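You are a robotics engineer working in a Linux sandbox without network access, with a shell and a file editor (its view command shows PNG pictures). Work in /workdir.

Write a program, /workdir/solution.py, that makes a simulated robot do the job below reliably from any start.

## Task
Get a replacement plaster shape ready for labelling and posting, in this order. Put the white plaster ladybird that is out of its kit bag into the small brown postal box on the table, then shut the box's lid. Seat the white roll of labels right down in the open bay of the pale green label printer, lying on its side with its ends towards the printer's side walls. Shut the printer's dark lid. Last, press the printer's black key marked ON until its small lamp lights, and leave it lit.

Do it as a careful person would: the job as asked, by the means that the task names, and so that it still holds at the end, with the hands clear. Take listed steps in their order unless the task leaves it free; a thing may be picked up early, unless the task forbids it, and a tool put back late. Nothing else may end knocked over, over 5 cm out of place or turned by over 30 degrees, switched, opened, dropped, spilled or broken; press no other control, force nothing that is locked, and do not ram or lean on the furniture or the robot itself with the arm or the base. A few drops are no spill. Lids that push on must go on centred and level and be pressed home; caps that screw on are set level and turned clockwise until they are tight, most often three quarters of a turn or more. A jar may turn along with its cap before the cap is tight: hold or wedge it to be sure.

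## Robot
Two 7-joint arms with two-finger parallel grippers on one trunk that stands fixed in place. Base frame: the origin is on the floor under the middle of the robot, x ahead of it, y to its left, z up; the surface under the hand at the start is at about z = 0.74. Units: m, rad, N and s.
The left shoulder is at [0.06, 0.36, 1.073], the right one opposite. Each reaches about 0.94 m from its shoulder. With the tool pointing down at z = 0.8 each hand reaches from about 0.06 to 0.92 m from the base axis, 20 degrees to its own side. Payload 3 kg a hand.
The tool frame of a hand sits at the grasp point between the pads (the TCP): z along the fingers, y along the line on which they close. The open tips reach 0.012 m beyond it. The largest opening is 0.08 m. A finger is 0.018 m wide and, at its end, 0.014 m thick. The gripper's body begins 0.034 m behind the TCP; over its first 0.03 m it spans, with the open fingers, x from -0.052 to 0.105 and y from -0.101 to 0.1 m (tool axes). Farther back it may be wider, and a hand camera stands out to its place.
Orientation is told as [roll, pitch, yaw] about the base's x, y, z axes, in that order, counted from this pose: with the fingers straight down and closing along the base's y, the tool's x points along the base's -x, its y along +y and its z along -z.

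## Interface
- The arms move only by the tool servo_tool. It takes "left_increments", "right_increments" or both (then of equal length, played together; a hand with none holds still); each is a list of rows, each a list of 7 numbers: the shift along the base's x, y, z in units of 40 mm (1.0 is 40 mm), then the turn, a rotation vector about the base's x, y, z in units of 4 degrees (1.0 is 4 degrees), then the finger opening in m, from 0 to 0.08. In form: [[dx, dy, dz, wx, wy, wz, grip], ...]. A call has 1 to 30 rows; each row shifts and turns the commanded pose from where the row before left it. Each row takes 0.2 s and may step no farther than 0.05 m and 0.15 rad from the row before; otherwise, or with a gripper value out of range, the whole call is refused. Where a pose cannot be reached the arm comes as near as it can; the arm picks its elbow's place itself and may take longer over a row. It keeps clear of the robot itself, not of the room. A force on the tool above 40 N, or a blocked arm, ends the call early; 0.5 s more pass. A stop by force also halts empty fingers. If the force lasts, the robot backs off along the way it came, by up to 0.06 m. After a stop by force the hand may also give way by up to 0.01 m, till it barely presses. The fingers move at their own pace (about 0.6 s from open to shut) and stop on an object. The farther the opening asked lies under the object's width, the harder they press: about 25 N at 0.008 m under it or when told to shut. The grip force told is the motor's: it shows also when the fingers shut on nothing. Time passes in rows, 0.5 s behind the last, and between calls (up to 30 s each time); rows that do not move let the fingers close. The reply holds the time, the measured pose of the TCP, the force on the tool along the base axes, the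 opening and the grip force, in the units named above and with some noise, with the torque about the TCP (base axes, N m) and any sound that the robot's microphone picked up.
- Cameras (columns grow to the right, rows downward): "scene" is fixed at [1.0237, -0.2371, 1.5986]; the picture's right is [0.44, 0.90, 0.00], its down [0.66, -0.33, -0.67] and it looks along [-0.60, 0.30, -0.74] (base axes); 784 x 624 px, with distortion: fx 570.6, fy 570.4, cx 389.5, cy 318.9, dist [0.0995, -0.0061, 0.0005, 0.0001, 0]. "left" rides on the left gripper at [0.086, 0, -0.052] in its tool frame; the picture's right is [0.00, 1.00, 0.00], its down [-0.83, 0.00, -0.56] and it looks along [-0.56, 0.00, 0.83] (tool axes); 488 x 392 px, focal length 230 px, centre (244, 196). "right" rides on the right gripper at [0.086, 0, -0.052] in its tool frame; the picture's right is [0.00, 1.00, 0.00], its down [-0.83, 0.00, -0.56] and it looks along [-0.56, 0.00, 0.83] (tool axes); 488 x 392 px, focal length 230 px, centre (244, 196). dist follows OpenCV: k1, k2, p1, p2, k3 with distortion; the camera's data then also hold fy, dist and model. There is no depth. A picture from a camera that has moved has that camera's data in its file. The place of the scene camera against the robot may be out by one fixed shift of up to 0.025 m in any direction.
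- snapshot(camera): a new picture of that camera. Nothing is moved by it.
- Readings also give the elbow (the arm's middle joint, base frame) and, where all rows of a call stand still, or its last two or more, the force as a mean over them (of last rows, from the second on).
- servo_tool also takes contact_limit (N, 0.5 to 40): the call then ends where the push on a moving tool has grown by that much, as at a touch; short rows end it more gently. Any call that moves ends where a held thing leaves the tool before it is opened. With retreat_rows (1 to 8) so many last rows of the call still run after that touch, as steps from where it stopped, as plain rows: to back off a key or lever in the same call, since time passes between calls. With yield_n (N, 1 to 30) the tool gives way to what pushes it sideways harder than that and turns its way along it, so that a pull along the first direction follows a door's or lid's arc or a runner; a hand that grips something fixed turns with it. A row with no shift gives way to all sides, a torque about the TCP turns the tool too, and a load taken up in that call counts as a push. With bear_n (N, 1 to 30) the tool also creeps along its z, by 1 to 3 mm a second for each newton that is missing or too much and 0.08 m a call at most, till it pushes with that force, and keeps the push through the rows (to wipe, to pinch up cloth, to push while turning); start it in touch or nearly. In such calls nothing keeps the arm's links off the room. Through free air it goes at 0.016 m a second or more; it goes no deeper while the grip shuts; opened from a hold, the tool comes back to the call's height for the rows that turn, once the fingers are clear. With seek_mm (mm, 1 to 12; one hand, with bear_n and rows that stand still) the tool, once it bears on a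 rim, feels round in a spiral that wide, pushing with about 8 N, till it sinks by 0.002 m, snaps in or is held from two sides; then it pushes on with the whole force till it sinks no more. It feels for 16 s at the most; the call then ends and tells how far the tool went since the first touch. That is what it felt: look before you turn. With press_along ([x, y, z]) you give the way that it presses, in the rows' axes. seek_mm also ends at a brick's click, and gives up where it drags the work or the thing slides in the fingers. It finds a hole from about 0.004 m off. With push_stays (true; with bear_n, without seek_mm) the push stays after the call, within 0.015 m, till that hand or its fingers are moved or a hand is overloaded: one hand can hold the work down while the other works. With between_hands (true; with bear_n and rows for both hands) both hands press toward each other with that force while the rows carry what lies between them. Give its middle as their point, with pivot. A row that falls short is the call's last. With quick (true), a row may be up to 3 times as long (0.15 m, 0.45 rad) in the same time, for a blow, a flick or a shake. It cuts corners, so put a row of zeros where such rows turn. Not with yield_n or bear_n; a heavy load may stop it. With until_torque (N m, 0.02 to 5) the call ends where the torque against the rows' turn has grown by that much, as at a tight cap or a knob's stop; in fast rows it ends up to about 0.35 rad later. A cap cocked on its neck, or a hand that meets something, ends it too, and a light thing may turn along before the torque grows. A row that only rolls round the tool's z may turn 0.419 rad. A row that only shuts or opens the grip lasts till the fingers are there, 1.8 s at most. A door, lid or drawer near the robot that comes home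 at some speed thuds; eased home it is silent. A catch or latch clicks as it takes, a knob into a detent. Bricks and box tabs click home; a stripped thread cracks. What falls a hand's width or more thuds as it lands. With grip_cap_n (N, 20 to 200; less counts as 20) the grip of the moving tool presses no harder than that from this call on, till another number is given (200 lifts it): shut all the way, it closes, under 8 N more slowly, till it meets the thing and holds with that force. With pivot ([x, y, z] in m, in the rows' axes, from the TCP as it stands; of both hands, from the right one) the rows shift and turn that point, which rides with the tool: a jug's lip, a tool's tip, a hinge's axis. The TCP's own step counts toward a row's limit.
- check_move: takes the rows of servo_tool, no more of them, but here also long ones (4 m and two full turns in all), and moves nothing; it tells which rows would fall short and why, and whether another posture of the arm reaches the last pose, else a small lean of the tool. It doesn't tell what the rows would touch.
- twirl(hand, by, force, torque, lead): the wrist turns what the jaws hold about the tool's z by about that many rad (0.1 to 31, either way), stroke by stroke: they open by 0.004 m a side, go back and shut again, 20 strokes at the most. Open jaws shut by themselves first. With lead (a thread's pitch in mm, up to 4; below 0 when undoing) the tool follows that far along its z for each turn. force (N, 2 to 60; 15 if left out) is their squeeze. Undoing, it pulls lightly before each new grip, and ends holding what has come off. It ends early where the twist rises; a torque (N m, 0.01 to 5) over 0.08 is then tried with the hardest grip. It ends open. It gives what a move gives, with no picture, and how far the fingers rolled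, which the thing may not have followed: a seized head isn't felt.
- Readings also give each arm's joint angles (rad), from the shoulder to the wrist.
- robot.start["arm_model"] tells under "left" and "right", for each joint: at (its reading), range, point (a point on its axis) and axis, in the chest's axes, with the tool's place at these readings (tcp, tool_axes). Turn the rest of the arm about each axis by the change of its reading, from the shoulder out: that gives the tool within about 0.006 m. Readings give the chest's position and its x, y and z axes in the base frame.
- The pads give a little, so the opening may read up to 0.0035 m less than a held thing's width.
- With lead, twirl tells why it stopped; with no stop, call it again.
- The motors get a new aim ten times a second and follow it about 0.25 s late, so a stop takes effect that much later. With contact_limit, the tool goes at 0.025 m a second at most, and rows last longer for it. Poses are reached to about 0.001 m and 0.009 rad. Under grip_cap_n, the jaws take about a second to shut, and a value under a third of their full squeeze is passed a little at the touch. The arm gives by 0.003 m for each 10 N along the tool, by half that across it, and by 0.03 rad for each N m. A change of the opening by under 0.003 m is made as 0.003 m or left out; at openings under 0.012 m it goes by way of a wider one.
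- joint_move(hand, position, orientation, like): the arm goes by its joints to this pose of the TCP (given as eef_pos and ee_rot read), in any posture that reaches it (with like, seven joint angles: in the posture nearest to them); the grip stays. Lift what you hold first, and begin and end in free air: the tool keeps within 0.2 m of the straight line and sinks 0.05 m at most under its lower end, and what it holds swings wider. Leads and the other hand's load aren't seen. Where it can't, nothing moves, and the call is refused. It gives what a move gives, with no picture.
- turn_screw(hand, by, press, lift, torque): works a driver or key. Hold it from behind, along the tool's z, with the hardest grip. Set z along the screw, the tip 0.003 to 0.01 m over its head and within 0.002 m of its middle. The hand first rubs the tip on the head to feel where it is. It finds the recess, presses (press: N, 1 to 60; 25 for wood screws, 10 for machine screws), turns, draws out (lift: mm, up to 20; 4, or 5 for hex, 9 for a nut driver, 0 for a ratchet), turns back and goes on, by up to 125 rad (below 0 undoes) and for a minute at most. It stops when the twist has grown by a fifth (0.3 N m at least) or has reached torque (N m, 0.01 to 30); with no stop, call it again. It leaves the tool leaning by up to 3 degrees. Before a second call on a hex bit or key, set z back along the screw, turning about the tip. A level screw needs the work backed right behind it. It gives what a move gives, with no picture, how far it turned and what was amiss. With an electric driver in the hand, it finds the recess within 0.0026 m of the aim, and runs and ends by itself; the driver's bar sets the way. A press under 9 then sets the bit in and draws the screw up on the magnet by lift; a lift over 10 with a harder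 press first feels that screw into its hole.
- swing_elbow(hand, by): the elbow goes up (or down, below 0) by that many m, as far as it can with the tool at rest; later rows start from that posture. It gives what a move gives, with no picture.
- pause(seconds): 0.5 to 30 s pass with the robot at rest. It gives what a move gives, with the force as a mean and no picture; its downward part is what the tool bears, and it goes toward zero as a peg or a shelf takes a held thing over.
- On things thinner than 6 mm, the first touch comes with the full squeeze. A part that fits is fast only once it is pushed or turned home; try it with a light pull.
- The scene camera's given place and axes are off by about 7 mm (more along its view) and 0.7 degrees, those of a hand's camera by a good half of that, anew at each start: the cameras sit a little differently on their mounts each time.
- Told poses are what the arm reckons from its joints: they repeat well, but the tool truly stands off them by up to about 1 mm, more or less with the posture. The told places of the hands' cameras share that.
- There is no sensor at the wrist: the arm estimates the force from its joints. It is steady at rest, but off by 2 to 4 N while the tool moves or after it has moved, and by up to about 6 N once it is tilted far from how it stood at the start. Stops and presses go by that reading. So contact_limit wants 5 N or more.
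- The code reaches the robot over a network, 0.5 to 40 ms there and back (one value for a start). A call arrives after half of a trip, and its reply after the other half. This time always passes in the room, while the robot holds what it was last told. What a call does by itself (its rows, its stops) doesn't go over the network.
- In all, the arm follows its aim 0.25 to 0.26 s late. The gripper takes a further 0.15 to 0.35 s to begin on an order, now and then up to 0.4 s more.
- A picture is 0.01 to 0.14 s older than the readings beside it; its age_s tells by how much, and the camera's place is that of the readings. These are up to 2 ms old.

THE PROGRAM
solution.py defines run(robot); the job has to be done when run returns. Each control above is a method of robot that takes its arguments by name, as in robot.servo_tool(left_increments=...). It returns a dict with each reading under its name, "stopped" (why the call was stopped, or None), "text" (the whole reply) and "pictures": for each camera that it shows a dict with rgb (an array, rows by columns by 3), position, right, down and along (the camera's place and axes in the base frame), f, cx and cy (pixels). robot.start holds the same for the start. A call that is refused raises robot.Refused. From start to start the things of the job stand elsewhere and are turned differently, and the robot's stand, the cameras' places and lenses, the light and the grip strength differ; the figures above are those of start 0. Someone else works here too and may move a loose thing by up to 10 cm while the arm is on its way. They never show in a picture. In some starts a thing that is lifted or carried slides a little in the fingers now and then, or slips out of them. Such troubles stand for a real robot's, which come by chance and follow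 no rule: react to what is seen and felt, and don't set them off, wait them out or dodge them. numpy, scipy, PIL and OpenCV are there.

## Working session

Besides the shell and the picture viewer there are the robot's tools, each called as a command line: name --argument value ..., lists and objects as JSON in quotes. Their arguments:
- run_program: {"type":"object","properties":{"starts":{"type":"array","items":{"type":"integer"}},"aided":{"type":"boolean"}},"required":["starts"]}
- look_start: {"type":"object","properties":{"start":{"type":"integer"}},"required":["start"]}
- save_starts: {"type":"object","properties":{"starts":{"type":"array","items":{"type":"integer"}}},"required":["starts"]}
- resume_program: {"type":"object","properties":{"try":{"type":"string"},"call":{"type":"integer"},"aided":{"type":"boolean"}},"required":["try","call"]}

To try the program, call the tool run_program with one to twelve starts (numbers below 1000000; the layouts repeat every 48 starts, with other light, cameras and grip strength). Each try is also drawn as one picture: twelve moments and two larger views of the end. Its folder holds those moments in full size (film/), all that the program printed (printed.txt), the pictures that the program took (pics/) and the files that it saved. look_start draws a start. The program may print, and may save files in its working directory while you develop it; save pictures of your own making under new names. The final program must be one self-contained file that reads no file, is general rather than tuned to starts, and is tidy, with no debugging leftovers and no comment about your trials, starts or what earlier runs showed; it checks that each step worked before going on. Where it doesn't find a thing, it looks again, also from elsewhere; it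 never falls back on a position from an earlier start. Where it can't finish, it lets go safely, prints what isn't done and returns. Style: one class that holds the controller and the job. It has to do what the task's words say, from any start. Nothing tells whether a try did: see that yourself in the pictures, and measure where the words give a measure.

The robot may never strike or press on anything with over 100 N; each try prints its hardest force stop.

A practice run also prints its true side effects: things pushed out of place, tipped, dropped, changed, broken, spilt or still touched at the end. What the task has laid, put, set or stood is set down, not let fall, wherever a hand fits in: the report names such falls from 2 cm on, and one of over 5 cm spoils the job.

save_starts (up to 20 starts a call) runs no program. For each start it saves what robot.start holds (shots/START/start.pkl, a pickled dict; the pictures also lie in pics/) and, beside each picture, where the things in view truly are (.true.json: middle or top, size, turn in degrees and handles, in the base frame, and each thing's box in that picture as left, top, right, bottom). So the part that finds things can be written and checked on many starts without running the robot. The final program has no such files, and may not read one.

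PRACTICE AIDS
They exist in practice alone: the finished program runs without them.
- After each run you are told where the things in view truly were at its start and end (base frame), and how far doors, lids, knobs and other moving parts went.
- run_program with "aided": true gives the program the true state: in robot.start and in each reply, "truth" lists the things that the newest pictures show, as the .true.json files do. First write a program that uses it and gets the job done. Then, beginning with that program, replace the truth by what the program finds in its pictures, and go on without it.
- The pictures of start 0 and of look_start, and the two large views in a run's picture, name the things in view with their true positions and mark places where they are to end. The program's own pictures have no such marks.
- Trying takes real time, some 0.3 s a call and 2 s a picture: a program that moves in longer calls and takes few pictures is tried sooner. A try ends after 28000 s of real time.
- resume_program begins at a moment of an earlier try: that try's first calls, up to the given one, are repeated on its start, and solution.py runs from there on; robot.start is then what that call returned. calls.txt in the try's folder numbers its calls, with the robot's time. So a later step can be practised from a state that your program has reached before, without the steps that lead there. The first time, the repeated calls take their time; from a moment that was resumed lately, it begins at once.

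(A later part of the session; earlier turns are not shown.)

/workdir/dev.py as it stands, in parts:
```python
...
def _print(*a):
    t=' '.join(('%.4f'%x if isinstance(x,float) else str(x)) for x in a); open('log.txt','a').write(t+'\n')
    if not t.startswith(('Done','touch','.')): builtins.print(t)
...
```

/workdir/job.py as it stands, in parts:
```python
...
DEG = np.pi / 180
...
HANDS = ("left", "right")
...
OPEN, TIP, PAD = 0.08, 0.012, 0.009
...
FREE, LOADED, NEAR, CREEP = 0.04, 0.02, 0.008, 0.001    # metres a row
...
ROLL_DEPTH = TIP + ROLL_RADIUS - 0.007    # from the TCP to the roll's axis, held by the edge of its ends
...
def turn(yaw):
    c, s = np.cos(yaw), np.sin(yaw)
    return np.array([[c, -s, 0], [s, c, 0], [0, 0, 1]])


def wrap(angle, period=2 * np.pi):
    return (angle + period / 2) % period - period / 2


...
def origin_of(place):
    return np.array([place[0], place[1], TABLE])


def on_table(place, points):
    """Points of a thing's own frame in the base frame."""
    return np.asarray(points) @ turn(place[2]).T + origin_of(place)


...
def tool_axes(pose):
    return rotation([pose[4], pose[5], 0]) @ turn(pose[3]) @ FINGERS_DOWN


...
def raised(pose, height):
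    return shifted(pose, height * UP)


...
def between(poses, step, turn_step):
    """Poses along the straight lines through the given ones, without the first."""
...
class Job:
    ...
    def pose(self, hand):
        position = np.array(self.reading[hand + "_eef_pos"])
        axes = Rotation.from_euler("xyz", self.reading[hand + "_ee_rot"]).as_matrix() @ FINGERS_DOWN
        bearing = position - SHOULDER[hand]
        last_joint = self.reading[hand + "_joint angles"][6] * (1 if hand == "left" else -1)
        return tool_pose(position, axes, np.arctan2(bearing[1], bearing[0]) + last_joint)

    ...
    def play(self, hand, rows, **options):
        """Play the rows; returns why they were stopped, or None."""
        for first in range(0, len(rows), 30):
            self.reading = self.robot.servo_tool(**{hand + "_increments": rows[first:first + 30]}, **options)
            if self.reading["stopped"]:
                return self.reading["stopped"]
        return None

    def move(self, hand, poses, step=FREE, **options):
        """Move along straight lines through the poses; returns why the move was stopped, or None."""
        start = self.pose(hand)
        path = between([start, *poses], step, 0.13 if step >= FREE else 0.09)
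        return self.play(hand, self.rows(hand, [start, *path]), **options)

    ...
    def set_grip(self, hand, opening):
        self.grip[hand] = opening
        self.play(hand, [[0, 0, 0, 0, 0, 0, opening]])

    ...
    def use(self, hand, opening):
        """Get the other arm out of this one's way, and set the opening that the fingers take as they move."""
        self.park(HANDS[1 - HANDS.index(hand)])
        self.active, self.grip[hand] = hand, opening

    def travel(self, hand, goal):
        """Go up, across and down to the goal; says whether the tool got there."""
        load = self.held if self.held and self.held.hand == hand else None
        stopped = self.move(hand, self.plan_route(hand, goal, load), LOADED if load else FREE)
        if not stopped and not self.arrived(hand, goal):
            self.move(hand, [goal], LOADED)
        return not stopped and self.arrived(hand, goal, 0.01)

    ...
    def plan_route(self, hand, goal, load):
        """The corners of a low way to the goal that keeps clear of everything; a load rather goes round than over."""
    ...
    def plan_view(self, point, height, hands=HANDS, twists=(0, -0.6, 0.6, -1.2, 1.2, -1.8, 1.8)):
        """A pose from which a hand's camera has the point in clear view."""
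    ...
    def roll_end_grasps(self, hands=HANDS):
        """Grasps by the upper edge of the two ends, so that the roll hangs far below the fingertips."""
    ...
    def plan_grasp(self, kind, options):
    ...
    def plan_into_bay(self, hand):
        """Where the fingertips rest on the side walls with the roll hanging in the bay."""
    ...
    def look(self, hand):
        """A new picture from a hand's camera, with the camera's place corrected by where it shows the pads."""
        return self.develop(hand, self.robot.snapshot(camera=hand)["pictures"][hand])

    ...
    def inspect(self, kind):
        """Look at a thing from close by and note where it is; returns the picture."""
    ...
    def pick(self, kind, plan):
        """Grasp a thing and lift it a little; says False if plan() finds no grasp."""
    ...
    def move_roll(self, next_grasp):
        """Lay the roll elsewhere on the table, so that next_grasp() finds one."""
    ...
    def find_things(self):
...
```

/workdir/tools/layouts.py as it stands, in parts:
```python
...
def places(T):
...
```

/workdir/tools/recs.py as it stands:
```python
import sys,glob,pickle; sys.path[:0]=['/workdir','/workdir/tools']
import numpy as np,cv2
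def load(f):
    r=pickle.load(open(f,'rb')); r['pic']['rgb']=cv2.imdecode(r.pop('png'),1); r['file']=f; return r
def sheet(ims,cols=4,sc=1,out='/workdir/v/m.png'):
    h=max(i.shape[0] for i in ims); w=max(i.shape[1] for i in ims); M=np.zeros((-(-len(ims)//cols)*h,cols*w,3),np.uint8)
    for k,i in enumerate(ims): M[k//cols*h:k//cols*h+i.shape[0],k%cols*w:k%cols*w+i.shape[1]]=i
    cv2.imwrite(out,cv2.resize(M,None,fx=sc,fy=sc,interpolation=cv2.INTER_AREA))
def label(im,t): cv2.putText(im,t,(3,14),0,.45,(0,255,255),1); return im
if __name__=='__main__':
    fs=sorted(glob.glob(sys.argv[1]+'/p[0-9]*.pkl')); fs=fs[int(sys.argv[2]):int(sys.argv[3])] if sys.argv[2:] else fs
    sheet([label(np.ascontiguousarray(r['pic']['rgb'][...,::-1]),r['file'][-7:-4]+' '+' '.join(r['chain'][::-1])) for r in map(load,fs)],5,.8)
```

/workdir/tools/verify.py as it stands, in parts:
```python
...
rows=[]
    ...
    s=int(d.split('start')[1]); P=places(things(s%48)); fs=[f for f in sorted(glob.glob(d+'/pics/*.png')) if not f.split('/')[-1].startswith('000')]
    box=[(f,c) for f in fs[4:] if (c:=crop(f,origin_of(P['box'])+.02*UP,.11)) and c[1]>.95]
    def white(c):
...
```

View /workdir/v/m.png

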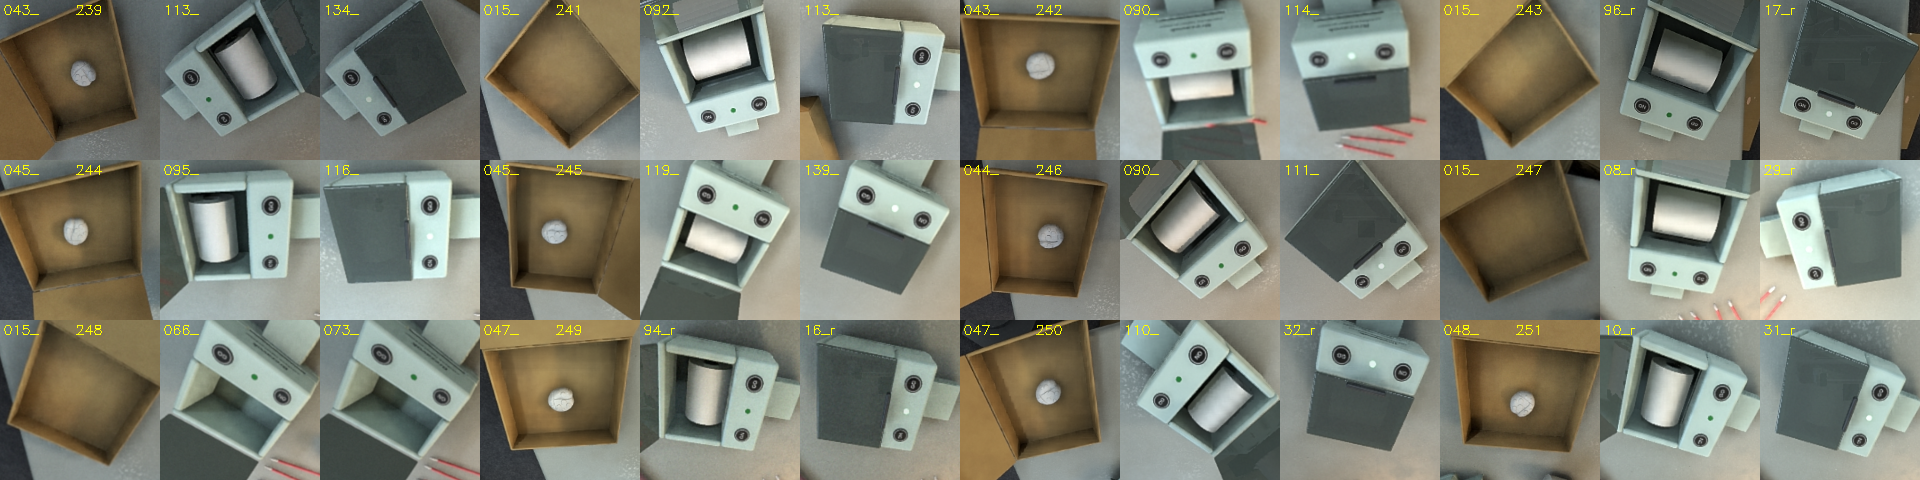

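```bash
cd /workdir; sed -i 's/for f in fs\[4:\] if/for f in fs[9:] if/' tools/verify.py; OMP_NUM_THREADS=1 python tools/verify.py 023; cp v/m.png v/m1.png
for r in runs/019_start48 runs/019_start55 runs/020_start75; do grep -B4 -A3 "held thing left" $r/log.txt | grep -v "^--" | cut -c1-200; echo; done
python - <<'E'
import glob,json,numpy as np
for d in ('023_start239','023_start245'):
    L=[l.split() for l in open('runs/%s/calls.txt'%d)]
    print(' '.join('%s:%s%s'%(l[0],l[1],l[3][:2]) for l in L[48:] if len(l)>3))
    for f in sorted(glob.glob('runs/%s/pics/*.json'%d))[18:]:
        j=json.load(open(f)); print(f[-14:-5],np.round(j['position'],2),end='; ')
    print()
E
```

```text
Done: shut the box
.find p15 t116 roll watch/inspect/load_roll 1.24 [0.747 0.343 1.054] err 1.5 moved 0
.find p16 t118 roll watch/recheck/pick 1.20 [0.745 0.343 1.054] err 0.5 moved 1
.find p17 t121 roll close_on/pick/load_roll 0.89 [0.745 0.343 1.056] err 0.5 moved 0
  STOP t126 ['travel', 'carry'] stopped in row 4 (left hand): the held thing left the tool; the commanded pose is now the measured one [ 0.745  0.344  0.869 -0.518 -0.001 -0.002]
  travel short t126 ['carry', 'set_into'] left [ 0.564  0.23   0.883 -3.393  0.035  0.135] [ 0.181  0.114 -0.014  2.875 -0.036 -0.137] [-0.012, 0.653, 0.042, 1.658, -0.033, 0.831, -0.475]
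The roll slipped out of the fingers.
.find p18 t127 roll watch/inspect/load_roll 1.24 [0.747 0.345 1.051] err 1.6 moved 2

.find p16 t121 roll watch/inspect/load_roll 1.23 [0.76  0.082 0.735] err 1.6 moved 1
  move_roll [0.76  0.082 0.735]
.find p17 t124 roll watch/recheck/pick 1.17 [0.759 0.082 0.738] err 0.9 moved 1
.find p18 t128 roll close_on/pick/move_roll 0.86 [0.759 0.083 0.741] err 0.4 moved 1
  STOP t134 ['travel', 'carry'] stopped in row 10 (left hand): the held thing left the tool; the commanded pose is now the measured one [ 0.698 -0.018  0.816 -0.831 -0.003  0.003]
  travel short t134 ['carry', 'lay_down'] left [ 0.699 -0.018  0.804 -0.832 -0.005  0.005] [-0.    -0.001  0.013  0.001  0.003 -0.002] [0.244, 0.977, 0.407, 1.304, -0.414, 0.944, -0.099]
The roll slipped out of the fingers.
.find p19 t135 roll watch/inspect/load_roll 1.24 [ 0.701 -0.014  0.725] err 1.6 moved 5
.find p20 t136 roll watch/inspect/load_roll 1.23 [ 0.701 -0.014  0.724] err 1.6 moved 0
.find p21 t144 roll watch/recheck/pick 1.20 [ 0.699 -0.013  0.724] err 0.6 moved 2
.find p22 t149 roll close_on/pick/load_roll 1.11 [ 0.699 -0.013  0.727] err 1.3 moved 1
  STOP t166 ['travel', 'carry'] stopped in row 29 (right hand): the held thing left the tool; the commanded pose is now the measured one [ 0.764 -0.14   0.882  3.241 -0.005  0.066]
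  travel short t166 ['carry', 'set_into'] right [ 0.765 -0.142  0.883  3.241 -0.007  0.069] [-0.001  0.001 -0.001  0.     0.002 -0.004] [-0.178, 1.005, 0.747, 1.232, -0.642, 1.21, -2.655]
The roll slipped out of the fingers.
  find p23 t171 roll watch/inspect/load_roll 0.92 [ 0.761 -0.134  1.754] err 1.0 moved 42

.find p30 t169 roll watch/inspect/load_roll 1.24 [0.683 0.214 1.047] err 1.4 moved 4
.find p31 t171 roll watch/recheck/pick 1.24 [0.683 0.214 1.046] err 1.4 moved 0
.find p32 t175 roll close_on/pick/load_roll 1.18 [0.683 0.214 1.046] err 1.1 moved 0
.held roll 0.0634 None
.held roll 0.0000 stopped in row 5 (left hand): the held thing left the tool; the commanded pose is now the measured one
  STOP t180 ['travel', 'carry'] stopped in row 5 (left hand): the held thing left the tool; the commanded pose is now the measured one [ 0.686  0.211  0.891 -0.53   0.061  0.122] 0.0000
  travel short t180 ['carry', 'set_into'] left [ 0.589  0.097  0.884 -1.316  0.338  0.088] [ 0.097  0.114  0.007  0.786 -0.277  0.034] [0.136, 0.567, 0.12, 1.717, -0.113, 0.998, -0.22]
The roll slipped out of the fingers.
.find p33 t181 roll watch/inspect/load_roll 1.24 [0.683 0.213 1.076] err 0.8 moved 4

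49:104.6pa 50:104.6sn 51:107.9se 52:107.9sn 53:111.0se 54:111.0sn 55:113.7se 56:115.0se 57:115.0sn 58:116.9se 59:117.8se 60:118.8se 61:121.3se 62:121.3sn 63:124.3se 64:124.4sn 65:127.0se 66:128.5se 67:128.5sn 68:130.4se 69:131.3se 70:135.0se 71:137.6se 72:137.6sn 73:138.8pa 74:138.9sn 75:141.7se 76:141.7sn 77:144.3se 78:145.6se 79:145.7sn 80:147.5se 81:148.4se 82:151.8se 83:151.8sn 84:152.8se 85:155.6se 86:157.7se 87:158.7se 88:159.8se 89:161.7se 90:164.5se 91:164.5sn 92:165.5se 93:165.5sn 94:168.2se 95:168.2sn 96:170.6se 97:174.8se 98:176.1se 99:176.8se 100:179.4se 101:180.5se 102:182.8se 103:182.8sn 104:187.1se 105:187.2sn 106:188.1se 107:190.0se 108:192.7se 109:194.4se 110:198.3se 111:198.3sn 112:201.1se
/062_left [0.42 0.02 1.06]; /064_left [0.69 0.31 0.99]; /067_left [0.76 0.39 0.89]; /070_left [0.75 0.39 0.84]; /076_left [0.69 0.32 0.99]; /079_left [0.76 0.39 0.89]; /082_left [0.75 0.39 0.84]; /088_left [0.62 0.23 0.99]; /091_left [0.62 0.23 0.99]; /093_left [0.72 0.31 0.89]; /096_left [0.72 0.31 0.84]; /101_left [0.57 0.24 0.96]; /111_left [0.5  0.22 0.99]; /113_left [0.51 0.19 1.01]; /115_left [0.51 0.35 0.96]; /124_left [0.51 0.19 1.01]; /127_left [0.57 0.05 0.93]; /134_left [0.51 0.19 1.01]; 
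49:107.9sn 50:109.2pa 51:109.2sn 52:112.7se 53:112.7sn 54:115.0se 55:115.0sn 56:117.6se 57:119.1se 58:119.1sn 59:121.1se 60:122.0se 61:125.7se 62:126.6se 63:129.3se 64:130.6se 65:132.5se 66:133.9se 67:133.9sn 68:137.3se 69:137.3sn 70:140.0se 71:141.5se 72:141.5sn 73:143.3se 74:144.2se 75:148.6se 76:150.1se 77:150.1sn 78:151.3pa 79:151.3sn 80:154.0se 81:154.0sn 82:156.6se 83:158.1se 84:158.1sn 85:160.3se 86:161.2se 87:166.7se 88:166.7sn 89:167.6se 90:170.4se 91:172.6se 92:173.5se 93:174.6se 94:176.5se 95:177.8se 96:177.8sn 97:178.8se 98:178.8sn 99:181.2se 100:181.2sn 101:183.6se 102:187.7se 103:189.2se 104:189.9se 105:192.5se 106:193.6se 107:195.2se 108:195.2sn 109:197.3se 110:197.3sn 111:198.3se 112:200.2se 113:203.0se 114:204.7se 115:206.3se 116:206.3sn 117:209.7se
/064_left [ 0.37 -0.04  1.06]; /066_left [0.73 0.21 0.99]; /069_left [0.75 0.22 0.85]; /072_left [0.76 0.22 0.8 ]; /083_left [0.64 0.24 0.99]; /086_left [0.7  0.14 0.89]; /089_left [0.7  0.14 0.84]; /095_left [0.59 0.17 0.99]; /097_left [0.59 0.17 0.99]; /099_left [0.64 0.12 0.91]; /103_left [0.63 0.12 0.86]; /108_left [0.56 0.11 0.93]; /117_left [0.55 0.08 0.99]; /119_left [0.53 0.1  1.01]; /121_left [0.6  0.01 0.96]; /130_left [0.53 0.1  1.01]; /132_left [0.56 0.16 0.93]; /139_left [0.53 0.1  1.01]; 
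```

View /workdir/v/m1.png

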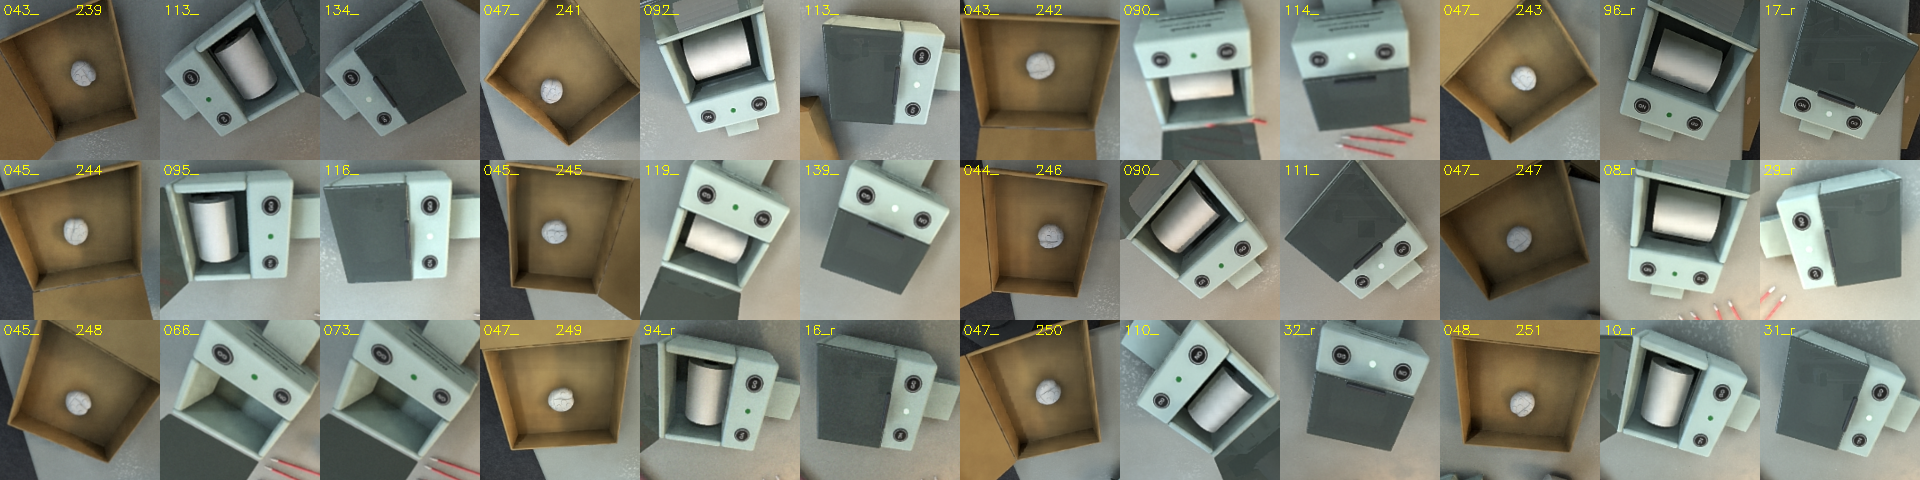

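```bash
cd /workdir; cp job.py /workdir/good_v1.py
cat > droptest.py <<'E'
from dev import *
import dev
class Drop(Logged):
    def work(s):
        s.find_things(); del s.places['ladybird']; rng=np.random.default_rng()
        for trial in range(5):
            ways=[w for w in (s.plan_into_bay(h) for h in HANDS) if w]; hands=[w.hand for w in ways if w.total<min(o.total for o in ways)+3]
            plan=lambda: s.plan_grasp('roll',s.roll_end_grasps(hands))
            if not s.pick('roll',plan):
                s.move_roll(plan); s.inspect('roll')
                if not s.pick('roll',plan): return
            g=s.held; hand=g.hand; goal=s.plan_into_bay(hand); start=s.pose(hand)
            path=between([start,*s.plan_route(hand,raised(goal.pose,.06),g)],LOADED,.09); P=s.places['printer']
            def rel(q): return (q[:3]+ROLL_DEPTH*tool_axes(q)[:,2]-origin_of(P))@turn(P[2])
            L=np.array([rel(q) for q in path]); over=(abs(L[:,0])<.08)&(L[:,1]>-.095)&(L[:,1]<.085); ok=np.flatnonzero(over&~((abs(L[:,0])<.01)&(abs(L[:,1])<.012)))
            k=rng.choice(ok); s.play(hand,s.rows(hand,[start,*path[:k+1]])); s.set_grip(hand,.074); s.held=None
            s.move(hand,[raised(s.pose(hand),.08)]); s.places['roll']=np.array([*s.pose(hand)[:2],0]); 
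            v=s.plan_view(on_table(P,[0,-.02,.07]),.27); s.use(v.hand,OPEN); s.travel(v.hand,v.pose); p=s.look(v.hand); t=s.known['label roll']
            o=(np.array(t['centre'])-origin_of(P))@turn(P[2])
            dev._print('DROP p%d %d/%d rows at'%(p.n,len(ok),len(path)),L[k],'yaw %.0f ->'%(wrap(path[k][3]-P[2]+np.pi/2,np.pi)/DEG),o,'yaw %.0f'%(wrap(t['yaw']*DEG-P[2],np.pi)/DEG),'label roll' in p.T)
            if abs(t['centre'][2]-.764)>.002: return
            s.inspect('roll')
E
cat > solution.py <<'E'
import sys; sys.path.insert(0,"/workdir")
from droptest import *
def run(robot): Drop(robot).work()
E
```

```text
(no output)
```

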